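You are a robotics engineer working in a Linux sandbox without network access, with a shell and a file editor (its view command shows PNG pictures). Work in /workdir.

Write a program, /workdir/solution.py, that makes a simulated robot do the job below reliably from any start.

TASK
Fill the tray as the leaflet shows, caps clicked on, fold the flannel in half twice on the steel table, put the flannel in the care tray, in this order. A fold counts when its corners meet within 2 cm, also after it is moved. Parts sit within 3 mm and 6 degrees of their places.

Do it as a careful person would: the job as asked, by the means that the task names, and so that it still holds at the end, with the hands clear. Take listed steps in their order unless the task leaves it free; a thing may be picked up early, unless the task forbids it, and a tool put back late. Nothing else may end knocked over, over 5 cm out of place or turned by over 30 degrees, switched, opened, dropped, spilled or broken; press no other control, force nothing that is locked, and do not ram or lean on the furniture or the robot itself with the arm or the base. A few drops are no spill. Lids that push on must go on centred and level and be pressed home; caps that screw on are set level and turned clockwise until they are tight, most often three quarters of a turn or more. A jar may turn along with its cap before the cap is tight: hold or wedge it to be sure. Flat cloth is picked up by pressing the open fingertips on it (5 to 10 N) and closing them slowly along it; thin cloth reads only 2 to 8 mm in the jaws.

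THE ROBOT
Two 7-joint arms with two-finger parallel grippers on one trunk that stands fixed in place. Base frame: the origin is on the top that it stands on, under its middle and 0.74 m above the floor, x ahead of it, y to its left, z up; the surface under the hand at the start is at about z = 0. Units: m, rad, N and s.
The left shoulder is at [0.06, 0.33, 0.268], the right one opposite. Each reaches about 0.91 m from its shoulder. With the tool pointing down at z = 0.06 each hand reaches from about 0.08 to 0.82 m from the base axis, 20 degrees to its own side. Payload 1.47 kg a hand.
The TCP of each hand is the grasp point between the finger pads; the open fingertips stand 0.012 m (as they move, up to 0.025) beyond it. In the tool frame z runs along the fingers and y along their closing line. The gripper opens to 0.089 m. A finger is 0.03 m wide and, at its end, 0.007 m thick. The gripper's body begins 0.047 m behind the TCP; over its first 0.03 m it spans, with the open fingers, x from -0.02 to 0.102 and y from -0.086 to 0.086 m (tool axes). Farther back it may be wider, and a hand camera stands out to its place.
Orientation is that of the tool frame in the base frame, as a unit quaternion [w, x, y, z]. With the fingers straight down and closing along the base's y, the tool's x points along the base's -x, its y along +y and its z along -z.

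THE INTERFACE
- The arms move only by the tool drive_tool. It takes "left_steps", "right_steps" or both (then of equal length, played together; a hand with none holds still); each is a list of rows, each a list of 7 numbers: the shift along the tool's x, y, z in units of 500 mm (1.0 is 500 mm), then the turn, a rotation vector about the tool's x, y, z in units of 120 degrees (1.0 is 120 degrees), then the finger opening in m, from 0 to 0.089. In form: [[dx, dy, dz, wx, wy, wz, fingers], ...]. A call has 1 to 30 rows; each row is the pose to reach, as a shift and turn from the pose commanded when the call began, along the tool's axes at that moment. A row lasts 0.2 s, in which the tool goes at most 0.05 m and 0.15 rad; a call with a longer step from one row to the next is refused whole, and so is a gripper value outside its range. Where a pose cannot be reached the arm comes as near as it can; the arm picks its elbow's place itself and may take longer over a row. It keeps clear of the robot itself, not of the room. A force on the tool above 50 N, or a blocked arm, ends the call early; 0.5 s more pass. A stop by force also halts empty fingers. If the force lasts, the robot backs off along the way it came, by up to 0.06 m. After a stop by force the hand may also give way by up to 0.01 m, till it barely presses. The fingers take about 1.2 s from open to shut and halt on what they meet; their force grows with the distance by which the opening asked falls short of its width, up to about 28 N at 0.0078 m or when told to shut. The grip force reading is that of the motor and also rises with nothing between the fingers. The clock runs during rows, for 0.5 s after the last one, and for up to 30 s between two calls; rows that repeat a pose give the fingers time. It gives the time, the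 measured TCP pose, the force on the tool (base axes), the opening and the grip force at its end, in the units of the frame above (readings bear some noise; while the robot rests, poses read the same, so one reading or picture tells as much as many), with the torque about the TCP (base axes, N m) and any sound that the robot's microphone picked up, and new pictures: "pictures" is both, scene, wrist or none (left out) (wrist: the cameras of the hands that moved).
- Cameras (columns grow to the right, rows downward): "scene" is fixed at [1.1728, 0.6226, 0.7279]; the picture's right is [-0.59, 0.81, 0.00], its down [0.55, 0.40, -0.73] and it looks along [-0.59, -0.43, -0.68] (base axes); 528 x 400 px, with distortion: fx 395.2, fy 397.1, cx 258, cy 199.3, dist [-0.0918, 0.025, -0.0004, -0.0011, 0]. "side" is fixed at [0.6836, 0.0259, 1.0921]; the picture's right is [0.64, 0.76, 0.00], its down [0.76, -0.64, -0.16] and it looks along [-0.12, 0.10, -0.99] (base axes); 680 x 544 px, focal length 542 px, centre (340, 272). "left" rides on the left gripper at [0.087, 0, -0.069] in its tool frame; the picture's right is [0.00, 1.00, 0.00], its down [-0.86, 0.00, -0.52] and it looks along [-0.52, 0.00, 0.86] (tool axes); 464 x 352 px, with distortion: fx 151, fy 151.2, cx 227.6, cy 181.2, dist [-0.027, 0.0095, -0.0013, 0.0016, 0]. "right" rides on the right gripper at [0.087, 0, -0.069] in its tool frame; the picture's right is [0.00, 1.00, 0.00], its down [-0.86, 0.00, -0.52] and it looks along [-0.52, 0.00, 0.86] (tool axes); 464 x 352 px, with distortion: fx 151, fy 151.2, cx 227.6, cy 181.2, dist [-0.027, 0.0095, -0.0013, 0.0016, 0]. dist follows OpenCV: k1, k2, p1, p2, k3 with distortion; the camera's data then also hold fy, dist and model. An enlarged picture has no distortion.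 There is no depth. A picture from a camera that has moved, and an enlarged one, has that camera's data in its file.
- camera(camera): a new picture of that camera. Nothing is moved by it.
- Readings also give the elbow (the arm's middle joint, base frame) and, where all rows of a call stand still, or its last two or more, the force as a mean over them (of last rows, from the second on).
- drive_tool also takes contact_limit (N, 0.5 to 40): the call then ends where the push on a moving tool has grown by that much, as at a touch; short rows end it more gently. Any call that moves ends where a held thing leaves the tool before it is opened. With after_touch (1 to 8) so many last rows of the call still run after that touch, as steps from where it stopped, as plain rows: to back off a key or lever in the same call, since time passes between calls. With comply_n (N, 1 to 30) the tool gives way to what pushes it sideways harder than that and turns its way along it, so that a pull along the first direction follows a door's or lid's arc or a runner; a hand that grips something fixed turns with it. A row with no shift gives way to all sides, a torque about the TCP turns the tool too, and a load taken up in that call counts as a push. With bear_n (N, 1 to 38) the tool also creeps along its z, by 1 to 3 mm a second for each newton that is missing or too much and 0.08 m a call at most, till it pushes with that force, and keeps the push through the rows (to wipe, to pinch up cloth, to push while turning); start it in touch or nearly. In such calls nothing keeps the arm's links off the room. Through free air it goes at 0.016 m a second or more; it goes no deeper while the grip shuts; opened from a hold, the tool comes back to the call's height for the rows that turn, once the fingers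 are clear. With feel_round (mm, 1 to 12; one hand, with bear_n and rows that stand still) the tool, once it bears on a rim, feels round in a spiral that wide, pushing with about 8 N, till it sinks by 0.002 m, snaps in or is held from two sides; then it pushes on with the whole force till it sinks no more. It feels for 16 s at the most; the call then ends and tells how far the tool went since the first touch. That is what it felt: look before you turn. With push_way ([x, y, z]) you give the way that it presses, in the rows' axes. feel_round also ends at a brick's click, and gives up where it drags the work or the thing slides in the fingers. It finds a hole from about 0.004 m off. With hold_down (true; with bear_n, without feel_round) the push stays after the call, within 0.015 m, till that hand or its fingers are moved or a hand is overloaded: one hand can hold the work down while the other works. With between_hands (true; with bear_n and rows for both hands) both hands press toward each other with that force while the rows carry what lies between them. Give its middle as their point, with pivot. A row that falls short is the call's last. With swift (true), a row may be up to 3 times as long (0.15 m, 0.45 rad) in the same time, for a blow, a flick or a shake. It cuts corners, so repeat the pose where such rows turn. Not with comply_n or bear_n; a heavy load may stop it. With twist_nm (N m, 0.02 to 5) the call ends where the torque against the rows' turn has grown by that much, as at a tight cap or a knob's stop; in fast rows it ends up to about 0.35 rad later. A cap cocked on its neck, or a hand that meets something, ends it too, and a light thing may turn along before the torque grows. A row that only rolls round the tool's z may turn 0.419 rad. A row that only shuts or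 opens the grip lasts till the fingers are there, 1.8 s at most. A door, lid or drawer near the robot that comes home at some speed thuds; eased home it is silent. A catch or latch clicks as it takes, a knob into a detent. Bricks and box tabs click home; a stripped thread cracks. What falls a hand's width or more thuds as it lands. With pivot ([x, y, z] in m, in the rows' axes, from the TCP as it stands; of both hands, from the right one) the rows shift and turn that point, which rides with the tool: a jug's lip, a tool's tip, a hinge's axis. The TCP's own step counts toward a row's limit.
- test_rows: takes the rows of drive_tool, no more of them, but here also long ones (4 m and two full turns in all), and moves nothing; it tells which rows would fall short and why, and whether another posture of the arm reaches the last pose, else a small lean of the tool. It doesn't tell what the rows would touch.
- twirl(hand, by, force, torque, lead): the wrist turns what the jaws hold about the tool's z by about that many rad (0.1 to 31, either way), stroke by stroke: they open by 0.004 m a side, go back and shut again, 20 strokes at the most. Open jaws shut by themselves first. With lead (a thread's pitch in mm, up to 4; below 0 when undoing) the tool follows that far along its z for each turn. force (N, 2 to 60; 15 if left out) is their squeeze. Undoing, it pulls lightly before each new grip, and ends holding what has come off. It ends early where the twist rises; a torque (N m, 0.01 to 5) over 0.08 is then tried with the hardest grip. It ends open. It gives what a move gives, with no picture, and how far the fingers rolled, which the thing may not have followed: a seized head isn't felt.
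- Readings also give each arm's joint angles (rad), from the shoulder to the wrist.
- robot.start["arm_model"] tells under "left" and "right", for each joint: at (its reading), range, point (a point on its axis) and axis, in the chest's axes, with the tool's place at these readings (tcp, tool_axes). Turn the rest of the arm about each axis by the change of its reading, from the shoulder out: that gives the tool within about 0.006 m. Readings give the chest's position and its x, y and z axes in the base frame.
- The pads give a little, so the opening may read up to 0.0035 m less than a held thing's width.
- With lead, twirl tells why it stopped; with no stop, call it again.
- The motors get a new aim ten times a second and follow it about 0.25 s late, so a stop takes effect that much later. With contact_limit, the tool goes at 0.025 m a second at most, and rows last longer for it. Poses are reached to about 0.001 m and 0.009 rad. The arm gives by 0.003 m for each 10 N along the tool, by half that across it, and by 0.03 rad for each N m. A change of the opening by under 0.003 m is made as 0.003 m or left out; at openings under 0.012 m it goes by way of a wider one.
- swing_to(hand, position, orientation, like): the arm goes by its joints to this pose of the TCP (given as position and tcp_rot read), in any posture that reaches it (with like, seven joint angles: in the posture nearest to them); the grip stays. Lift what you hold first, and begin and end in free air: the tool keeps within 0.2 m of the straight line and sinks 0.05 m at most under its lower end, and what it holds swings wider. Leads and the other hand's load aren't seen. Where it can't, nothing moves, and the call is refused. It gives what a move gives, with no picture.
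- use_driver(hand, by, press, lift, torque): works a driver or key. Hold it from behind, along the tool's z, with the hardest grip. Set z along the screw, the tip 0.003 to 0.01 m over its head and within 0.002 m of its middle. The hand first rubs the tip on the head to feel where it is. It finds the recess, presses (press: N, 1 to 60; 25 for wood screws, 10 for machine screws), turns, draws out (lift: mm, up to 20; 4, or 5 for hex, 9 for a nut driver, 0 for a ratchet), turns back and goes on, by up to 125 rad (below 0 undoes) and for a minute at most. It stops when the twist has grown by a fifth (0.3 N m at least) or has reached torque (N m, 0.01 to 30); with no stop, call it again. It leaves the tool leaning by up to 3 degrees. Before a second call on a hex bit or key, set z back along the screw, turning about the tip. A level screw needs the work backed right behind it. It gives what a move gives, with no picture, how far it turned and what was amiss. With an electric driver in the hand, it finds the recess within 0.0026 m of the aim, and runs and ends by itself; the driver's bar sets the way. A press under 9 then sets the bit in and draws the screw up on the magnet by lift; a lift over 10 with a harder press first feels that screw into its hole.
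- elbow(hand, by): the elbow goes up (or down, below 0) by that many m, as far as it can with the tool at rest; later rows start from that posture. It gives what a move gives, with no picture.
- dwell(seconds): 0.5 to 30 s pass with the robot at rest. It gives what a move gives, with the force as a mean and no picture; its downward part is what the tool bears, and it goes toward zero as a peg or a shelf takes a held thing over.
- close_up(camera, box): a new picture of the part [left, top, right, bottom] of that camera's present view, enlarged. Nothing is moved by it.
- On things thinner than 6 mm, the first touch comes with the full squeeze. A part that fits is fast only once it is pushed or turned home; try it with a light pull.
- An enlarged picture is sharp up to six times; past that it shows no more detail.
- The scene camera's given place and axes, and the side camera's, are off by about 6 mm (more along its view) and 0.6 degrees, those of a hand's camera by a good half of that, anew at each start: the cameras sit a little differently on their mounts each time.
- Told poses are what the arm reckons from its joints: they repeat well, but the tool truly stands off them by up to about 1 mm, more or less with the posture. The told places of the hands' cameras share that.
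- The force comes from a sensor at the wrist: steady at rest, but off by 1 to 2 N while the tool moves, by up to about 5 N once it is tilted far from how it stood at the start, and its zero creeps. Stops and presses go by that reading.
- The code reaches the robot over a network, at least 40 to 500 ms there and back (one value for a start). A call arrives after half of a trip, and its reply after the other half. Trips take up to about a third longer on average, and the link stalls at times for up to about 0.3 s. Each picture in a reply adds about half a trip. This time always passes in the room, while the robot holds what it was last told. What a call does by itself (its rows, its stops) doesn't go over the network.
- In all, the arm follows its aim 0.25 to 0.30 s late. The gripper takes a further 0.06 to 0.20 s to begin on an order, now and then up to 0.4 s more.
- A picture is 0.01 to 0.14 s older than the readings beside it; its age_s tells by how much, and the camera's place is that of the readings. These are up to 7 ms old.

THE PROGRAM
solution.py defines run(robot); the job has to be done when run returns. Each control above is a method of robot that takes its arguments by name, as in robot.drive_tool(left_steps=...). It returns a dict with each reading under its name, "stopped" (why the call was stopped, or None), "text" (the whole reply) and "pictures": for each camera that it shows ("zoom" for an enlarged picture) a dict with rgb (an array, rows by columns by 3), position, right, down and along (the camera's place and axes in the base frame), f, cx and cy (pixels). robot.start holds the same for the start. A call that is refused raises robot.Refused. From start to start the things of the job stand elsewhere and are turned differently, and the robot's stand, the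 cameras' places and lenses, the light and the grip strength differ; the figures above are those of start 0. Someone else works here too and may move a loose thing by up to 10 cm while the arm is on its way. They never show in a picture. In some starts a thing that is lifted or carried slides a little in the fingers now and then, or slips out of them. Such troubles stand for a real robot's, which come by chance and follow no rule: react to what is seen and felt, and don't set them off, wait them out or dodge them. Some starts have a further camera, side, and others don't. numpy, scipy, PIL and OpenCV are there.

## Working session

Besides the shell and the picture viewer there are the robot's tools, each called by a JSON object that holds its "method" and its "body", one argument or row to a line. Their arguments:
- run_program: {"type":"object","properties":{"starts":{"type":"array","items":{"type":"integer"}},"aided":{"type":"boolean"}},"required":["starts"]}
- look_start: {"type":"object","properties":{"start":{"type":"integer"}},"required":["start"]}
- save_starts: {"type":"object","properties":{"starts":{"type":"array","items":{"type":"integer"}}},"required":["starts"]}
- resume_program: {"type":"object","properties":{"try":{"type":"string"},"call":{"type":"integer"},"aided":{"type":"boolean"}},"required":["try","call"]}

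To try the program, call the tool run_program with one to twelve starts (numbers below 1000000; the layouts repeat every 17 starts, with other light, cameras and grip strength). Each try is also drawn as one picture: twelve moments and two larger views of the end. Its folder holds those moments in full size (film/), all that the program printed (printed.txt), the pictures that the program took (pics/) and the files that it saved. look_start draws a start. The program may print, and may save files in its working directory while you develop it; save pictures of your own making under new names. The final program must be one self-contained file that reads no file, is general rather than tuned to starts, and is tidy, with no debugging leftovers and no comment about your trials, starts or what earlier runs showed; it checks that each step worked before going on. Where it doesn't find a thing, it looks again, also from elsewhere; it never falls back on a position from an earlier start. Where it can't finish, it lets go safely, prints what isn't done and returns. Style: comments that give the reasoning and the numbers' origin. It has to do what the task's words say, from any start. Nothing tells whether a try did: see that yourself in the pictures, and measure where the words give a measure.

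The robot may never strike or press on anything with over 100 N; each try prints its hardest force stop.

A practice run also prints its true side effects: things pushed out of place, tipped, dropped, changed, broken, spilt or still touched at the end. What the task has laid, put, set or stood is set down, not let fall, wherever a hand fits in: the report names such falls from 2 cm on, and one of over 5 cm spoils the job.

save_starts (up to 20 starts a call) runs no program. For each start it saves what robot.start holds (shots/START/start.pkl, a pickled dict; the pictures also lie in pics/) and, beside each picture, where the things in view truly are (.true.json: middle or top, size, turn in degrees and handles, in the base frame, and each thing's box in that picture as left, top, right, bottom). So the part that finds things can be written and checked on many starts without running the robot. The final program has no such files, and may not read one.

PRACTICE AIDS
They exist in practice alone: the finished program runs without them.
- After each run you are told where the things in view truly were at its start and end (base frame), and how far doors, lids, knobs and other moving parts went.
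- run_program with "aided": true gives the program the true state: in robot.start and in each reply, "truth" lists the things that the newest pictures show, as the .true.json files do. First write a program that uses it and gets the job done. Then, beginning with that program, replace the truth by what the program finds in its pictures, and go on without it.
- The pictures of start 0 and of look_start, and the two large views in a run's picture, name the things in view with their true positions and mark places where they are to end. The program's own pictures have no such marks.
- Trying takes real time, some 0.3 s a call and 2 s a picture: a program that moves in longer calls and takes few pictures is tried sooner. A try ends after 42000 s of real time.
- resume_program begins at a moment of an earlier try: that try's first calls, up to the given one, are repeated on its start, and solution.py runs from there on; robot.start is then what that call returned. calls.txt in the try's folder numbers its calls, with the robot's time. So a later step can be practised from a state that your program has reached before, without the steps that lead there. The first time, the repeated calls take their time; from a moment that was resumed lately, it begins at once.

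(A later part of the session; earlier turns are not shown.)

```bash
cd /workdir && cat w/src/d_tscene.py w/src/e_pilot.py w/src/e_scout.py
```

```text
# ---------------------------------------------------------------- finding the things

CELL = 0.004
AREA = np.stack(np.meshgrid(np.arange(-0.1, 1.1, CELL), np.arange(-0.45, 0.9, CELL), indexing="ij"), -1)


def overhead(views, colour, points):
    """How well the views that show each point see this colour there."""
    shown = np.array([view.shows(points) for view in views])
    values = np.array([view.sample(view.colours[colour], points) for view in views])
    return (values * shown).sum(0) / np.maximum(shown.sum(0), 1)


def contrast(view, image, more, less, limit):
    """By how much the image is higher at some points than at their partners, counted up to a limit."""
    rise = np.clip(view.sample(image, more) - view.sample(image, less), -limit, limit)
    return np.mean(rise * view.shows(more) * view.shows(less), -1)


class Scene:
    """What is known of the things on the table."""

    def __init__(self):
        self.table = self.tray = self.leaflet = self.cloth = None
        self.loose = {}  # by name, the parts that were found and are still to be placed
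        self.placed = []  # the parts in the tray

    def seat(self, part):
        """The part as it is to stand in the tray."""
        shoulder = SIZES[part.colour][3] if part.kind == "cap" else 0
        return replace(part, base=self.tray.socket(part.colour, SEAT_Z + shoulder), axis=UP)

    def others(self, *parts):
        everything = [*self.loose.values(), *map(self.seat, self.placed)]
        return [other for other in everything if str(other) not in map(str, parts)]

    def off_cloth(self, points):
        return self.cloth.query(points[..., :2], distance_upper_bound=0.1)[0] - CELL

    def room(self, points, others, mind_cloth=True):
        """The least gap between these points and the things; level tops may come four times as close."""
        gaps = [4 * points[:, 2], self.tray.distance(points), self.leaflet.distance(points) - 0.02]
        gaps += [other.distance(points) for other in others]
        if mind_cloth:
            gaps.append(np.maximum(self.off_cloth(points), points[:, 2] - 0.06))
        return np.min(gaps)

    def ground(self, xy):
        """The height of what a thing would lie on here."""
        low, high = self.tray.distance(np.array([[*xy, 0.0], [*xy, 0.02]]))
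        return DECK_Z if high < 0 else FLOOR_Z if low < 0 else 0.0

    def find_table(self, views):
        """The table's free edge, about 45 degrees to the robot's right; the floor is yellower than the steel."""
        options = []
        warmths = [np.log((view.rgb[..., 0] + 3) / (view.rgb[..., 2] + 3)) for view in views]
        for yaw in rad(45) + span(rad(15), rad(0.5)):
            edges = np.outer(span(0.2, 0.002) - 0.4, across(way(yaw)))
            inner, outer = (Frame(np.zeros(2), yaw).to_base(grid(np.arange(0, 0.9, 0.01), [side], [0]))
                            + at_height(edges, 0)[:, None] for side in (0.006, -0.006))
            scores = sum(contrast(view, warmth, outer, inner, 0.2) for view, warmth in zip(views, warmths))
            options.append((scores.max(), Frame(edges[scores.argmax()], yaw)))
        self.table = best(options)[1]

    def find_leaflet(self, views):
        """The leaflet is brighter than what lies round it, all along its outline."""
        places = grid(np.arange(0.1, 0.7, 0.015), np.arange(0.1, 0.8, 0.015), [0])
        options = []
        for yaw in self.table.yaw + span(rad(45), rad(3)):
            points, tangents = Leaflet(np.zeros(2), yaw).outline(0.04)
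            inward = np.cross(np.cross(tangents[0], tangents[-1]), -tangents)
            inner, outer = (points + places[:, None] + depth * inward for depth in (0.011, -0.014))
            scores = sum(contrast(view, np.log(view.hsv[2] + 0.02), inner, outer, 0.4) for view in views)
            options.append((scores.max(), Leaflet(places[scores.argmax(), :2], yaw)))
        board = best(options)[1]
        match, self.leaflet = board.fitted([sight(view, board.outline(0.01)) for view in views], 0.02, 0.2)
        return match > 0.3

    def find_tray(self, views):
        """The tray is a green square with no green round it; its outline tells which way it faces."""
        green = overhead(views, "green", at_height(AREA, DECK_Z / 2)).astype(np.float32)
        cells = grid(span(0.22, CELL), span(0.22, CELL))
        options = []
        for yaw in rad(np.arange(0, 90, 3)):
            out = np.abs(Frame(np.zeros(2), yaw).to_own(cells)).max(1).reshape(int(len(cells) ** 0.5), -1)
            scores = cv2.filter2D(green, -1, np.select([out < 0.128, out < 0.155], [1.0, -1.5]))
            options.append((scores.max(), Tray(AREA.reshape(-1, 2)[scores.argmax()], yaw)))
        square = best(options)[1]
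        trays = [replace(square, yaw=square.yaw + rad(turn)) for turn in (0, 90, 180, 270)]
        match, tray = best(tray.fitted([sight(view, tray.outline()) for view in views], 0.03, 0.15) for tray in trays)
        if match > 0.27:
            self.tray = tray
        return match > 0.27

    def find_cloth(self, views):
        teal = largest_patch(overhead(views, "teal", at_height(AREA, 0.02)) > 0.4, 5)
        self.cloth = cKDTree(AREA[teal])

    def spots(self, part, views):
        """The likeliest places for a part: blobs of its colour on the table, clear of the leaflet."""
        colour = overhead(views, part.colour, at_height(AREA, min(part.height / 2, 0.02)))
        blobs = gaussian_filter(colour, 0.008 / CELL) - gaussian_filter(colour, 0.025 / CELL)
        x, y = np.moveaxis(self.leaflet.to_own(AREA), -1, 0)
        free = ((np.abs(x) > Leaflet.HALF) | (y < 0)) & (np.abs(self.table.to_own(AREA)[..., 1] - 0.36) < 0.36)
        free &= np.abs(np.linalg.norm(AREA - SHOULDER["left"][:2], axis=-1) - 0.55) < 0.37
        peaks = free & (blobs == maximum_filter(blobs, 5)) & (blobs > 0.01)
        return AREA[peaks][np.argsort(-blobs[peaks])[:16 if part.colour == "white" else 5]]

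    def guesses(self, part, views, axes):
        """(sureness, part) for each way that it might stand or lie at its likely places."""
        options = []
        for xy in self.spots(part, views):
            # Only what has fallen can be in the tray without having been placed.
            if len(axes) == 1 and self.ground(xy):
                continue
            for axis in axes:
                middle = at_height(xy, self.ground(xy) + (part.height / 2 if axis[2] else part.radius))
                guess = replace(part, axis=axis, base=middle - part.height / 2 * axis)
                match, guess = guess.fitted(views, 0.018, finest=0.002)
                # A few outline points match by chance, so 40 misses are counted in.
                sureness = match.sum() / (len(match) + 40)
                options.append((sureness * min(1.0, guess.tint(views) / 0.45) if sureness > 0.1 else 0.0, guess))
        return options

    def assign(self, options, least, shunned):
        """Take the surest guesses first, for the parts not yet found, where nothing else is."""
        for sureness, guess in sorted(options, key=lambda option: -option[0]):
            taken = self.others() + [wrong for wrong in shunned if str(wrong) == str(guess)]
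            if sureness > least and str(guess) not in self.loose and not any(map(guess.overlaps, taken)):
                self.loose[str(guess)] = guess

# ---------------------------------------------------------------- getting about

TRAVEL_Z = 0.145  # the fingertips clear the tallest capped bottle by 2 cm
SWING_Z = 0.21  # a change of posture may dip the tool by 5 cm
PARK = [0.25, -0.42, 0.3, rad(60), 0, 0, 0.06]  # the right hand, out of the way and out of the pictures
TWISTS = (-0.8, -0.4, 0.0, 0.4, 0.8)
# Balls (x, y, z, radius) that fill out the mast between the arms, and a hand in its tool frame.
MAST = np.r_[[[0, 0, 0.03, 0.05], [0, 0, 0.07, 0.045]], np.linspace([-0.01, 0, 0.11, 0.025], [-0.13, 0, 0.6, 0.025], 15)]
HAND_BALLS = np.concatenate([grid([0], [-0.04, 0.04], [0], [0.025]), grid([0], [-0.05, 0, 0.05], [-0.07, -0.12], [0.038]),
                             grid([0.075], [0], [-0.075], [0.035]), grid([0], [0], [-0.17, -0.22], [0.048])])


class Pilot:
    """Takes a hand from place to place over the things, and minds its elbow.

    The upper arm's twist creeps with every trip of the hand.  Left alone, the
    elbow would end up in the leaflet or down on the table.
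    """

    def __init__(self, arms, scene):
        self.arms, self.scene = arms, scene

    def strain(self, hand, course):
        """How awkward a run of joint angles is: 0 is easy, 1 is worth a change of posture."""
        course = np.array(course)
        strain = 4 * max(0, np.abs(course[:, 2]).max() - 0.9) + 4 * max(0, np.abs(course[:, 6]).max() - 2.85)
        strain += 4 * max(0, np.abs(course[:, 4]).max() - 1.3)
        gap = 0.03
        for joints in course[::2]:
            _, _, points, axes = self.arms.links(hand, joints)
            upper = np.outer([0, 0.2, 0.4, 0.7, 1], points[2] - SHOULDER[hand]) + SHOULDER[hand]
            # The links are 0.047 in radius; the first third of the upper arm runs 0.062 aside.
            body = np.concatenate([upper, upper[:3] - 0.062 * axes[1], np.linspace(points[3], points[4], 4)])
            gap = min(gap, body[:, 2].min() - 0.16)
            if self.scene.leaflet:
                gap = min(gap, self.scene.leaflet.distance(body).min() - 0.047)
        return strain + (0.03 - gap) / 0.005

    def ease(self, hand, path):
        """Take the posture, here in free air, in which the path ahead is easiest."""
        arms = self.arms
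        now = self.strain(hand, arms.foresee(hand, arms.joints(hand), path))
        if now < 1:
            return
        postures = [arms.twisted(hand, arms.pose(hand), twist) for twist in TWISTS]
        strains = [self.strain(hand, arms.foresee(hand, joints, path)) + 0.2 * abs(joints[2]) for joints in postures]
        for index in np.argsort(strains):
            if strains[index] > now - 0.6:
                return
            if arms.position(hand)[2] < SWING_Z - 0.01:
                arms.to(hand, z=SWING_Z)
            if arms.swing(hand, arms.twisted(hand, arms.pose(hand), TWISTS[index])):
                return

    def balls(self, hand, pose):
        """Middles and radii of balls that fill out the hand, the wrist and the forearm at a pose."""
        _, _, points, _ = self.arms.links(hand, self.arms.twisted(hand, pose, 0.0))
        middles = np.concatenate([pose[:3] + HAND_BALLS[:, :3] @ tool_axes(*pose[3:6]).T,
                                  np.linspace(points[3], points[4], 6), points[5:]])
        return np.c_[middles, np.r_[HAND_BALLS[:, 3], [0.05] * 8]]

    def apart(self, poses):
        """The least gap between the two arms, and from them to the mast, at a pose for each hand."""
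        left, right = (self.balls(hand, np.array(poses[hand])) for hand in HANDS)
        return min((cdist(some[:, :3], others[:, :3]) - some[:, 3:] - others[:, 3]).min()
                   for some, others in ((left, right), (left, MAST), (right, MAST)))

    def route(self, hand, pose, over):
        """Up to a height, across and down to the pose."""
        start, goal = self.arms.pose(hand), np.array(pose, float)
        start[2] = max(start[2], over, goal[2])
        goal[2] = max(over, goal[2])
        path = [start]
        # Turned round with a steep pitch, the wrist would go through straight.
        if max(abs(start[4]), abs(goal[4])) > rad(35):
            path += [np.r_[start[:4], 0, start[5:]], np.r_[goal[:4], 0, goal[5:]]]
        # Close by its shoulder the arm would fold up, so the way bends round that.
        middle = (start[:2] + goal[:2]) / 2 - SHOULDER[hand][:2]
        if np.linalg.norm(middle) < 0.22:
            path.insert(len(path) // 2 + 1, np.r_[SHOULDER[hand][:2] + 0.25 * unit(middle), (start + goal)[2:4] / 2, 0, 0, KEEP])
        return path + [goal, pose]

    def travel(self, hand, pose, over=TRAVEL_Z, then=(), step=0.045):
        """Go to a pose over the things; then is the path that is meant to follow."""
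        self.ease(hand, self.route(hand, pose, over) + list(then))
        self.arms.move({hand: self.route(hand, pose, over)}, step)

# ---------------------------------------------------------------- looking about

PARTS = [Part(colour, kind) for kind in ("bottle", "cap") for colour in SOCKET_X]
FALLEN = [-UP, *at_height(way(rad(np.arange(0, 360, 20))), 0)]
SURVEY_Z = 0.357  # over the leaflet's top
# Where the camera goes for a survey (degrees and distance from the shoulder): first, and if that fails.
STATIONS = (((-50, 0.55), (-15, 0.55), (20, 0.55)), ((25, 0.4), (5, 0.7), (-20, 0.38), (-60, 0.38)))
TILES = (0, 0, 0.625, 0.625), (0.375, 0, 1, 0.625)  # the part of a picture that the gripper leaves free


def evidence(match):
    """Outline points that match speak for a pose, and those that don't against it."""
    return np.sum(match - 0.2)


class Scout:
    """Carries the left hand's camera about and keeps the scene up to date."""

    def __init__(self, arms, eyes, scene, pilot):
        self.arms, self.eyes, self.scene, self.pilot = arms, eyes, scene, pilot
        self.shunned = []  # guesses that a close look has refuted
        self.options = []

    def station(self, xy, z, pitch=rad(18)):
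        """A pose at a height with the camera over a place, or as near as the arm gets."""
        yaw, shoulder = azimuth("left", xy), SHOULDER["left"][:2]
        for distance in np.arange(max(np.linalg.norm(xy - shoulder), 0.3), 0.2, -0.02):
            axes = tool_axes(yaw, pitch)
            position = at_height(shoulder + distance * way(yaw) - (axes @ CAMERA_AT)[:2], z)
            if reachable("left", position, axes):
                break
        return np.array([*position, yaw, pitch, 0, KEEP])

    def survey(self, stations):
        views = []
        for turn, distance in stations:
            self.pilot.travel("left", self.station(SHOULDER["left"][:2] + distance * way(rad(turn)), SURVEY_Z))
            whole = self.eyes.whole()
            views += [whole, *(self.eyes.enlarged(np.tile(whole.size, 2) * tile) for tile in TILES)]
        return views

    def take_stock(self):
        """Find everything for the first time."""
        scene, views = self.scene, []
        for stations in STATIONS:
            views += self.survey(stations)
            scene.find_table(views[::3])
            if scene.find_leaflet(views[::3]) and scene.find_tray(views):
                break
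        else:
            raise Trouble("the leaflet or the tray is not to be seen")
        self.calibrate()
        for view in views:
            view.set_mount(self.eyes.mount)
        self.sort_out(views)

    def calibrate(self):
        """Find how the camera sits on its mount: seen from all sides, the rings must stay where they are."""
        tray, seen = self.scene.tray, []
        middle = tray.socket("white")
        for z, turn in ((0.24, -90), (0.24, 30), (0.24, 150), (0.145, 90), (0.145, -30), (0.145, -150)):
            self.pilot.travel("left", [*middle[:2], z, azimuth("left", middle) + rad(turn), 0, 0, WIDE])
            view = self.eyes.close([tray.socket(colour) for colour in SOCKET_X], 0.03)
            _, rough = tray.fitted([sight(view, tray.outline())], 0.015, 0.15)
            for colour in SOCKET_X:
                shift, _, match = fit([sight(view, rough.ring(colour))], 0.003)
                if match.sum() > 0.35 * len(rough.ring(colour)[0]):
                    seen.append((view, colour, view.project(rough.socket(colour) + shift)))
        if len(seen) < 15:
            raise Trouble("the tray's rings are not to be seen")

        def misses(guess):
            # The mount is off by about 3.5 mm and 0.35 degrees; a ring is found within 0.3 mm.
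            rows = [guess[:3] / 0.0035, guess[3:6] / 0.006]
            for view, colour, where in seen:
                view.set_mount(guess[:6])
                rows.append((view.project(Tray(guess[6:8], guess[8]).socket(colour)) - where) * view.pixel(middle) / 0.0003)
            return np.concatenate(rows)

        found = least_squares(misses, np.r_[np.zeros(6), tray.xy, tray.yaw], loss="soft_l1", x_scale=0.001).x
        self.eyes.mount, self.scene.tray = found[:6], Tray(found[6:8], found[8])

    def sort_out(self, views):
        """Find the flannel and the loose parts; what doesn't clearly stand may have fallen over."""
        scene = self.scene
        scene.find_cloth(views)
        scene.loose, self.shunned = {}, []
        wanted = [part for part in PARTS if str(part) not in map(str, scene.placed)]
        self.options = [option for part in wanted for option in scene.guesses(part, views, [UP])]
        scene.assign(self.options, 0.3, [])
        self.options += [option for part in wanted if str(part) not in scene.loose
                         for option in scene.guesses(part, views, [UP, *FALLEN])]
        scene.assign(self.options, 0.12, [])

    def find_tray(self):
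        for stations in STATIONS:
            views = self.survey(stations)
            if self.scene.find_tray(views):
                return views
        raise Trouble("the tray is not to be seen")

    def follow_tray(self, view, screens=()):
        """Keep up with the tray, which creeps when it is pressed; tells whether it is still about there."""
        scene = self.scene
        screens = [*scene.others(), *screens]
        for reach in (0.007, 0.015):
            sights = [scene.seat(part).sight(view, [scene.tray, *screens]) for part in scene.placed]
            match, tray = scene.tray.fitted([sight(view, scene.tray.outline(), screens), *sights], reach, 0.2)
            if match > 0.3:
                scene.tray = tray
                return True
            view = self.eyes.close(at_height(scene.tray.xy, DECK_Z), 0.18)
        return False

    def recognise(self, guesses, views, reach, shifts=FLAT, turns=()):
        """A part as these close views show it near one of the guesses, or None."""
        screens = [self.scene.tray, *self.scene.others(*guesses)]
        options = []
        for guess in guesses:
            _, guess = guess.fitted(views, reach, screens, shifts, turns)
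            match, guess = guess.fitted(views, 0.002, screens, shifts, turns)
            options.append((evidence(match), match.mean(), guess))
        _, match, guess = best(options)
        return guess if match > 0.27 and guess.tint(views, screens) > 0.3 else None

    def inspect(self, part):
        """Look at a guess from three sides, and find how the part stands or lies there."""
        views = []
        for turn in (-120, 0, 120):
            xy = part.middle[:2] + 0.09 * way(azimuth("left", part.middle) + rad(turn))
            pose = self.station(xy, TRAVEL_Z + 0.01)
            if self.scene.room(pose[:3] + hand_points(WIDE) @ tool_axes(*pose[3:6]).T, [], False) > 0:
                self.pilot.travel("left", pose)
                views.append(self.eyes.close(part.middle, 0.07))
        if not views:
            return None
        fits = [replace(part, axis=axis, base=part.middle - part.height / 2 * axis).fitted(
            views, 0.024, [self.scene.tray], np.eye(3), finest=0.0015) for axis in (UP, *FALLEN)]
        guess = best((evidence(match), guess) for match, guess in fits)[1]
        tilts = np.linalg.svd(guess.axis[None])[2][1:]
        found = self.recognise([guess, guess.flipped()], views, 0.006, np.eye(3), tilts)
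        return found if found and found.middle[2] > min(found.radius, found.height / 2) - 0.005 else None

    def search(self, part):
        """Make sure of a part whose place is in doubt, trying one guess after the other."""
        scene = self.scene
        for stations in (None, *STATIONS[::-1]):
            if stations:
                self.sort_out(self.survey(stations))
            for _ in range(3):
                if str(part) not in scene.loose:
                    break
                found = self.inspect(scene.loose[str(part)])
                if found:
                    scene.loose[str(part)] = found
                    return
                self.shunned.append(scene.loose.pop(str(part)))
                scene.assign(self.options, 0.12, self.shunned)
        raise Trouble("it is not to be seen")
```

```bash
cd /workdir && cat w/src/f_tray.py w/src/g_shape.py w/src/z_run.py
```

```text
# ---------------------------------------------------------------- filling the tray

WRIST_TURN = rad(160)  # the last joint turns 175 degrees each way
SQUEEZE = 0.008  # asking this much under a width gives the whole grip force
PAD = 0.015  # half a finger's width
TIGHT = -0.003  # the hand's model is this much too big
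STEEPEST, FLATTEST = rad(-25), rad(76)  # beyond these pitches the camera or the wrist meets the table


@dataclass
class Stance:
    """A pose of the left hand at a part; the hand comes down aside of it by that vector."""
    position: np.ndarray
    yaw: float
    pitch: float
    merit: float = 0.0
    opening: float = KEEP
    room: float = 0.0
    aside: np.ndarray = field(default_factory=lambda: np.zeros(3))

    def pose(self, shift=0.0, opening=KEEP):
        return [*(self.position + shift), self.yaw, self.pitch, 0, opening]


def stances_round(point, in_tool, pitch, turns=span(WRIST_TURN, rad(5))):
    """The stances, all round, that bring a point of the tool frame to this point."""
    return [Stance(point - tool_axes(yaw, pitch) @ in_tool, yaw, pitch, -0.01 * abs(pitch))
            for yaw in azimuth("left", point) + turns]


class Filler:
    """Puts the bottles in their sockets and the caps on the bottles, with the left hand."""

    def __init__(self, arms, eyes, scene, pilot, scout):
        self.arms, self.eyes, self.scene, self.pilot, self.scout = arms, eyes, scene, pilot, scout
        self.hold = None  # the held part, with its base and axis in the tool frame

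    def fill(self):
        """Bottles first, then caps.  After a setback the others go first, which also makes room."""
        scene = self.scene
        # Working outward, the camera looks over sockets that are still empty.
        outward = way(scene.tray.yaw) @ way(azimuth("left", scene.tray.socket("white")))
        setbacks = dict.fromkeys(sorted(PARTS, key=lambda part: outward * SOCKET_X[part.colour]), 0)
        upset = False
        while setbacks:
            part = min(setbacks, key=lambda part: (part.kind, setbacks[part]))
            if setbacks[part] > 4:
                raise Trouble(f"the {part} could not be placed")
            try:
                if upset:
                    self.free_hand()
                    self.scout.sort_out(self.scout.find_tray())
                    upset = False
                self.bring(part, again=setbacks[part] > 0)
                del setbacks[part]
            except Trouble as trouble:
                print(f"Setback with the {part}: {trouble}")
                setbacks[part] += 1
                upset = True

    def bring(self, part, again):
        scene, name = self.scene, str(part)
        self.arms.heard.clear()
        if not (again and self.is_home(part)):
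            if again or name not in scene.loose or not scene.loose[name].upright:
                self.scout.search(part)
            # What has fallen may need nudges, a move to a roomy place and up to two quarter turns.
            for _ in range(7):
                if again and self.plan_grasp(scene.loose[name]).room < TIGHT:
                    self.nudge(name)
                elif scene.loose[name].upright:
                    break
                else:
                    self.pick(name)
                    self.set_down()
                self.scout.search(part)
            else:
                raise Trouble("it will not stand up in the clear")
            self.pick(name)
            self.insert(part)
            if not self.is_home(part, self.arms.pose("left")[3:5]):
                raise Trouble("it is not in its place")
        scene.loose.pop(name, None)
        scene.placed.append(part)

    def choose(self, part, stances, openings, ignore=(), mind_cloth=True):
        """The best of these stances at a part, with the best of these openings."""
        others = self.scene.others(part, *ignore)
        foot, now = circle(part.base, part.radius)[0][::4], self.arms.pose("left")[3]
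        options = []
        for stance in stances:
            axes, toward = tool_axes(stance.yaw, stance.pitch), azimuth("left", stance.position)
            yaw = nearest_turn(stance.yaw, toward)
            if abs(yaw - toward) > WRIST_TURN or not all(reachable("left", stance.position + z * UP, axes) for z in (0, 0.12)):
                continue
            screened = hidden(foot, stance.position + axes @ CAMERA_AT + 0.03 * UP, others).mean()
            for opening in openings:
                room = self.scene.room(stance.position + hand_points(opening) @ axes.T, others, mind_cloth)
                # Room counts up to 12 mm; a wide opening, a clear view and a short turn count for less.
                merit = (stance.merit + min(room, 0.012) + 0.4 * opening - 0.004 * screened
                         - 0.0005 * (abs(yaw - now) + abs(yaw - toward)))
                options.append((merit - (room < 0), replace(stance, yaw=yaw, opening=opening, room=room)))
        if not options:
            raise Trouble("its place is out of reach")
        return best(options)[1]

    def plan_grasp(self, part):
        """How to take a part; the pads are to hold it in the way that it will be put down."""
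        scene, tip = self.scene, tip_length(2 * part.radius)
        openings = 2 * (part.radius + np.array([0.011, 0.007, 0.004]))
        # A bottle is taken high enough for the fingertips to stay over the deck, a cap just over its rim.
        grip = DECK_Z - SEAT_Z + 0.009 if part.kind == "bottle" else 0.004
        stances = []
        if part.upright:
            for pitch in rad([0, 10, 20, 30]):
                # A leaning finger has a lower corner, and the part is taken toward that corner.
                on_tips = np.array([-PAD * np.sin(pitch), 0, tip])
                stances += stances_round(part.base + (grip + 0.009 * np.sin(pitch)) * UP, on_tips, pitch)
        else:
            # Pitching the hand up turns whatever points to the camera's side upward.  Only a
            # grasp that leans the other way leaves enough pitch for a quarter turn.
            lying = part.axis[2] > -0.7
            length, depth = (part.height / 2, part.radius) if lying else (part.radius, part.height / 2)
            yaws = heading(part.axis) + rad(np.add.outer([0, 180], [-8, 0, 8])) if lying else span(np.pi, rad(10))
            for yaw in yaws.ravel():
                forward = not lying or way(yaw) @ part.axis[:2] > 0
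                for pitch in rad([-20, -15, 0, 15, 30]):
                    point = part.middle + at_height((max(grip, PAD + 0.002) - length) * forward * way(yaw),
                                                    0.0015 + PAD * abs(np.sin(pitch)) - depth)
                    skew = abs(across(way(yaw)) @ part.axis[:2])
                    stances.append(Stance(point - tip * tool_axes(yaw, pitch)[:, 2], yaw, pitch,
                                          0.015 * (forward and pitch < 0) - 0.03 * skew - 0.002 * abs(pitch)))
        on_table = part.upright and part.base[2] < 0.003
        stance = self.choose(part, stances, openings, mind_cloth=on_table)
        cloth = scene.cloth.data[scene.cloth.query_ball_point(part.base[:2], 0.06)]
        if stance.room < 0 and on_table and len(cloth):
            # The flannel's edge lies over it: reach in under that from the side, with the pads' edges.
            away = at_height(unit(part.base[:2] - cloth.mean(0)), 0)
            stances = [replace(stance, position=stance.position + 0.006 * away, aside=0.035 * away)
                       for stance in stances if abs(way(stance.yaw) @ away[:2]) > 0.98]
            stance = self.choose(part, stances, openings[1:], mind_cloth=False)
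        return stance

    def nudge(self, name):
        """Drag a part, with the fingertips astride it, from where they cannot get round it."""
        scene, part = self.scene, self.scene.loose[name]
        core = at_height(np.linspace(part.base, part.top, 3), max(part.middle[2], 0.02))
        shift = max(at_height(0.04 * way(span(np.pi, rad(15))), 0), key=lambda shift: sum(
            scene.room(core + share * shift, scene.others(part)) for share in (0.3, 0.6, 1)))
        crown = part.middle + (part.radius if abs(part.axis[2]) < 0.7 else part.height / 2) * UP
        stances = [replace(stance, merit=stance.merit + 0.005 * abs(way(stance.yaw) @ part.axis[:2]))
                   for pitch in rad([0, -15, 15, 30])
                   for stance in stances_round(crown, np.array([0, 0, tip_length(0)]), pitch)]
        stance = self.choose(part, stances, [part.radius], mind_cloth=False)
        if stance.room < TIGHT - 0.01:
            raise Trouble("there is no room for the hand")
        self.pilot.travel("left", stance.pose(0.015 * UP, stance.opening))
        self.sink(0.025, 3)
        self.sink(0.001, 4)
        self.arms.to("left", stance.position + shift, step=0.005, contact_limit=8)
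        scene.loose[name] = part.moved((self.arms.position("left") - stance.position) * [1, 1, 0])

    def confirm(self, part, *rivals):
        """Look at the part under the hand once more, for it may have been moved."""
        view = self.eyes.close([part.base, part.top], 0.03)
        seen = self.scout.recognise([part, *rivals], [view], 0.014, turns=() if abs(part.axis[2]) > 0.7 else [UP])
        if seen is None or seen.axis @ part.axis < 0:
            raise Trouble("it is not as it was seen")
        self.scene.loose[str(part)] = seen
        return seen

    def pick(self, name):
        arms, scene = self.arms, self.scene
        for _ in range(3):
            part = scene.loose[name]
            stance = self.plan_grasp(part)
            if stance.room < TIGHT:
                raise Trouble("there is no room for the hand")
            # The fingertips wait over the tallest loose thing.
            tallest = max(DECK_Z, *(max(other.top[2], other.base[2], 2 * other.radius) for other in scene.loose.values()))
            hover = stance.aside + max(tallest + 0.04 - stance.position[2], 0.02) * UP
            self.pilot.travel("left", stance.pose(hover, stance.opening), then=[stance.pose()])
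            seen = self.confirm(part, part.flipped())
            if np.linalg.norm(seen.middle - part.middle) < 0.005:
                break
        else:
            raise Trouble("it does not keep still")
        stance.position = stance.position + seen.middle - part.middle
        arms.move({"left": [stance.pose(shift) for shift in (hover, stance.aside, 0)]}, step=0.005, contact_limit=6)
        if np.linalg.norm(arms.position("left") - stance.position) > 0.004:
            raise Trouble("the hand met something")
        part, seen = seen, self.confirm(seen)
        shift = seen.middle - part.middle
        if abs(shift[:2] @ across(way(stance.yaw))) > 0.006:
            raise Trouble("it has moved")
        if np.linalg.norm(shift) > 0.002:
            arms.move({"left": [stance.pose(shift)]}, step=0.005, contact_limit=6)
        arms.fingers(["left"], 2 * part.radius - SQUEEZE)
        axes = arms.axes("left")
        # The pads bring the part to their middle.
        self.hold = replace(part, base=(seen.base - arms.position("left")) @ axes * [1, 0, 1],
                            axis=unit(seen.axis @ axes * [1, 0, 1]))
        del scene.loose[name]
        if not self.holding():
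            raise Trouble("the fingers did not get it")
        if stance.aside.any():
            arms.move({"left": [stance.pose(stance.aside + 0.002 * UP)]}, step=0.01)

    def holding(self):
        return self.hold is not None and abs(self.arms.width("left") - 2 * self.hold.radius) < 0.005

    def carried(self):
        axes = self.arms.axes("left")
        return replace(self.hold, base=self.arms.position("left") + axes @ self.hold.base, axis=axes @ self.hold.axis)

    def upright_pitch(self):
        """The pitch at which the held part stands upright."""
        return np.arctan2(self.hold.axis[0], -self.hold.axis[2])

    def carry(self, stance, rise):
        """Take the held part to this height over a stance, slowly and no higher than the things on the way ask."""
        ends = [circle(end, self.hold.radius, self.hold.axis)[0][::4] for end in (self.hold.base, self.hold.top)]
        body = np.concatenate([hand_points(2 * self.hold.radius), *ends])
        swept = np.concatenate([at_height(pose, 0) + body @ tool_axes(*pose[3:6]).T
                                for pose in self.arms.rows({"left": [stance.pose()]}, 0.01)["left"]])
        over = next((z for z in np.arange(self.arms.position("left")[2] + 0.015, 0.2, 0.01)
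                     if self.scene.room(swept + (z - 0.01) * UP, self.scene.others()) > 0.012), 0.2)
        if abs(stance.pitch - self.arms.pose("left")[4]) > rad(10):
            over = max(over, TRAVEL_Z + 0.03)
        self.pilot.travel("left", stance.pose(rise * UP), over, [stance.pose()], step=0.03)

    def check_hold(self, *points):
        """See how the part sits in the fingers now; it can slide and tip between the pads."""
        part, position, axes = self.carried(), self.arms.position("left"), self.arms.axes("left")
        view = self.eyes.close([part.base, part.top, *points], 0.035)
        match, seen = part.slid(view, 0.006, [self.scene.tray], axes)
        if match < 0.32:
            match, seen = best([(match, seen), part.slid(view, 0.016, [self.scene.tray], axes)])
        if match < 0.24 or not self.holding():
            raise Trouble("it is not to be seen in the fingers")
        self.hold = replace(seen, base=(seen.base - position) @ axes, axis=seen.axis @ axes)
        return view

    def sink(self, depth, force, step=0.002):
        """Straight down by up to this depth, till the push reaches the force."""
        return self.arms.to("left", z=self.arms.position("left")[2] - depth, step=step, contact_limit=force)

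    def let_go(self, opening):
        self.arms.fingers(["left"], opening)
        self.hold = None
        self.arms.to("left", z=self.arms.position("left")[2] + 0.03, step=0.015)

    def insert(self, part):
        """Bring the held part into its socket or onto its bottle's neck, and let go once it is down."""
        arms, scene = self.arms, self.scene
        bottle = Part(part.colour, "bottle")
        depth = DECK_Z - SEAT_Z if part.kind == "bottle" else bottle.height - SIZES[part.colour][3]
        # A cap that is on its neck rests 3 mm high till it is pressed.
        slack = depth / 2 if part.kind == "bottle" else 0.0048
        for _ in range(4):
            seat = scene.seat(part)
            stances = stances_round(seat.base, self.hold.base, self.upright_pitch())
            stance = self.choose(seat, stances, [2 * part.radius + 0.01], [bottle], mind_cloth=False)
            if stance.room < TIGHT:
                raise Trouble("there is no room for the hand")
            self.carry(stance, depth + 0.02)
            view = self.check_hold(scene.tray.socket(part.colour))
            held = self.carried()
            if not self.scout.follow_tray(view, [held]):
                self.scout.find_tray()
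                continue
            if held.axis[2] < np.cos(rad(2.5)):
                continue
            # Socket and neck leave about 1 mm of play, so both ends are taken from the same picture.
            screens = [held, *scene.others(bottle)]
            mouth = (sight(view, scene.tray.ring(part.colour), screens) if part.kind == "bottle"
                     else scene.seat(bottle).sight(view, [scene.tray, *screens]))
            goal = scene.seat(part).base + fit([mouth], 0.003)[0]
            for _ in range(2):
                target = arms.position("left") + goal + (depth + 0.003) * UP - self.carried().base
                arms.to("left", target, target[2], step=0.02)
            self.sink(depth + 0.005, 4)
            if self.carried().base[2] - goal[2] > slack:
                arms.call("drive_tool", left_steps=[[0, 0, 0, 0, 0, 0, arms.opening["left"]]] * 5, bear_n=8,
                          feel_round=4, push_way=(-UP @ arms.axes("left")).tolist())
                self.sink(max(self.carried().base[2] - goal[2], 0) + 0.001, 4)
            if self.holding() and self.carried().base[2] - goal[2] < slack:
                return self.let_go(stance.opening)
        raise Trouble("it does not go in")

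    def is_home(self, part, turn=None):
        """Whether the part is seen in its place and, if it is a cap, is or gets clicked on."""
        scene = self.scene
        seat = scene.seat(part)
        # From straight above, a ring would pass for a bottle's shoulder.
        pose = self.scout.station(seat.base[:2] + 0.09 * across(way(scene.tray.yaw)), TRAVEL_Z + 0.01)
        if turn is not None:
            pose = [*self.arms.position("left")[:2], TRAVEL_Z + 0.01, *turn, 0, KEEP]
        self.pilot.travel("left", pose)
        view = self.eyes.close(seat.middle, 0.09)
        self.scout.follow_tray(view, [seat])
        screens = [scene.tray, *scene.others(part, Part(part.colour, "bottle"))]
        match, seen = scene.seat(part).fitted([view], 0.004, screens, np.eye(3))
        top = view.sample(view.colours[part.colour if part.kind == "cap" else "white"], circle(seen.top, 0.004)[0])
        if match.mean() < 0.28 or min(seen.tint([view], screens), top.mean()) < 0.3:
            return False
        return part.kind == "bottle" or "snap" in self.arms.heard or self.press(scene.seat(part))

    def press(self, cap):
        """Press a cap home with the shut fingertips, for between the pads it would only slide."""
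        arms = self.arms
        stances = [stance for pitch in rad([0, 10, 20]) for stance in
                   stances_round(cap.top, np.array([-PAD * (pitch > 0), 0, tip_length(0)]), pitch)]
        stance = self.choose(cap, stances, [0.0], [Part(cap.colour, "bottle")], mind_cloth=False)
        arms.fingers(["left"], 0)
        self.pilot.travel("left", stance.pose(0.008 * UP))
        for force in (33, 40, 40, 0):
            self.sink(0.02, 3)
            proud = arms.position("left")[2] - stance.position[2]
            # A bare neck is 8 mm lower than a cap.  The arm gives by 12 mm under 40 N.
            if proud > -0.004 and force:
                self.sink(0.02, force)
            arms.move({"left": [stance.pose(0.008 * UP)]}, step=0.02)
            if proud < -0.004 or "snap" in arms.heard:
                return proud > -0.004
        if proud > 0.002:
            raise Trouble("it does not click")
        return True

    def set_down(self):
        """Put the held part on a roomy spot of the table, as nearly upright as the hand can turn it."""
        arms, scene = self.arms, self.scene
        arms.to("left", z=max(arms.position("left")[2], TRAVEL_Z + 0.02), step=0.03)
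        self.check_hold()
        part = self.hold
        pitches = nearest_turn(self.upright_pitch() + rad(np.array([0, -90, 90, 180])), 0)
        # A part that is let go at a lean of 8 degrees rights itself.
        pitch = next(np.clip(pitch, STEEPEST, FLATTEST) for pitch in pitches if STEEPEST < pitch < FLATTEST + rad(8))
        lean = abs(np.cos(pitch - self.upright_pitch()))
        height = lean * part.height / 2 + (1 - lean) * part.radius
        # From the side, the wrist keeps its usual bend however far the hand is pitched.
        turns, stances = rad(np.array([-120, -100, -80, 80, 100, 120])), []
        for distance, turn in grid(np.arange(0.34, 0.7, 0.03), rad(np.arange(-70, 40, 4))):
            xy = SHOULDER["left"][:2] + distance * way(turn)
            if (scene.table.to_own(xy)[1] > 0.09 and scene.leaflet.to_own(xy)[1] < -0.08 and not scene.ground(xy)
                    and scene.room(at_height([xy], 0.02), scene.others()) > 0.055):
                for stance in stances_round(at_height(xy, height + 0.003), part.middle, pitch, turns):
                    stances.append(replace(stance, merit=-0.02 * abs(distance - 0.5)))
        stance = self.choose(self.carried(), stances, [2 * part.radius + 0.016])
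        if stance.room < TIGHT:
            raise Trouble("there is no room to put it down")
        self.carry(stance, 0.015)
        self.check_hold()
        self.sink(self.carried().middle[2] - height + 0.003, 3)
        scene.loose[str(part)] = self.carried()
        self.let_go(stance.opening)

    def free_hand(self):
        """After a setback, put down what the hand still holds."""
        arms = self.arms
        if self.holding():
            self.set_down()
        else:
            self.let_go(min(max(arms.opening["left"], arms.width("left") + 0.01), WIDE))
        arms.to("left", z=max(arms.position("left")[2], TRAVEL_Z))
        arms.fingers(["left"], WIDE)


# ---------------------------------------------------------------- the flannel's shape

SIDE = 0.297  # of the spread flannel, as measured
STRIDE = 0.002


class Shape:
    """The flannel's outline on a level plane, as points that run round it to the left."""

    def __init__(self, view, xy, z):
        steps = span(0.3, 0.001)
        cells = at_height(xy + grid(steps, steps).reshape(len(steps), -1, 2), z)
        shown = view.shows(cells)
        patch = largest_patch((view.sample(view.colours["teal"], cells) > 0.5) & shown, 3)
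        if patch.sum() < 5000:
            raise Trouble("the flannel is not to be seen")
        self.whole = not (maximum_filter(patch, 7) & ~shown).any()
        contour = cv2.findContours(patch.astype(np.uint8), cv2.RETR_EXTERNAL, cv2.CHAIN_APPROX_NONE)[0][0]
        self.area = cv2.contourArea(contour) * 1e-6
        points = gaussian_filter(cells[contour[:, 0, 1], contour[:, 0, 0], :2], (1.5, 0), mode="wrap")
        lengths = np.cumsum(np.linalg.norm(points - np.roll(points, 1, 0), axis=1))
        self.points = np.transpose([np.interp(np.arange(0, lengths[-1], STRIDE), lengths, values, period=lengths[-1])
                                    for values in points.T])
        self.middle = (self.points.min(0) + self.points.max(0)) / 2

    def chords(self, reach):
        """From each point, the ways to the points this far back and ahead along the outline."""
        return [unit(np.roll(self.points, side * round(reach / STRIDE), 0) - self.points) for side in (1, -1)]

    def bend(self, reach):
        """How far the outline turns left at each point, taken over this reach."""
        back, ahead = self.chords(reach)
        return nearest_turn(heading(ahead.T) - heading(-back.T), 0)

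    def inward(self, index):
        """The way that halves the corner at a point."""
        back, ahead = self.chords(0.03)
        return heading(across(ahead[index] - back[index]))

    @cached_property
    def tips(self):
        """By its point's number, how much each tip looks like a true corner (1) and not like a fold's end."""
        bends = [self.bend(reach) for reach in (0.012, 0.025, 0.05)]
        likeness = np.mean([np.minimum(bend / rad(full), 1) for bend, full in zip(bends, (70, 80, 90))], 0)
        peaks = (bends[1] == maximum_filter(bends[1], 25, mode="wrap")) & (bends[1] > rad(35))
        return {index: likeness[index] for index in np.flatnonzero(peaks)}

    def edge_likeness(self, first, second):
        """The outline from one corner to the next is as long as the flannel's side and has no notch: 0 at best."""
        run = np.arange(first, first + (second - first) % len(self.points)) % len(self.points)
        notch = max(0, -self.bend(0.025)[run].min() - rad(15))
        return -abs(len(run) * STRIDE - SIDE) / 0.3 - 0.2 * notch

    def corners(self, yaw):
        """The four corners, round to the left, from the one that is hindmost on the right of this heading."""
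        turn = nearest_turn(rad(cv2.minAreaRect(self.points.astype(np.float32))[2]), yaw, np.pi / 2)
        diagonals = Frame(np.zeros(2), turn).to_base(SQUARE)
        return self.points[np.argmax(self.points @ diagonals.T, 0)]

    def sides(self, yaw):
        corners = self.corners(yaw)
        return np.linalg.norm(np.roll(corners, -1, 0) - corners, axis=1)

    def is_spread(self):
        corners = self.corners(0)
        square = all(self.bend(0.025)[np.all(self.points == corner, 1)] > rad(68) for corner in corners)
        return square and self.area > 0.94 * SIDE ** 2 and np.abs(self.sides(0) - SIDE).max() < 0.013


# ---------------------------------------------------------------- the job


def run(robot):
    arms, scene = Arms(robot), Scene()
    eyes, pilot = Eyes(arms), Pilot(arms, scene)
    scout = Scout(arms, eyes, scene, pilot)
    filler = Filler(arms, eyes, scene, pilot, scout)
    try:
        arms.move({"left": [[KEEP, KEEP, SURVEY_Z + 0.02, KEEP, KEEP, KEEP, WIDE]],
                   "right": [[KEEP, KEEP, PARK[2], KEEP, KEEP, KEEP, KEEP]]})
        arms.move({"right": [PARK]})
        scout.take_stock()
        filler.fill()
    except (Trouble, robot.Refused) as trouble:
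        print(f"Stopped: {trouble}")
```

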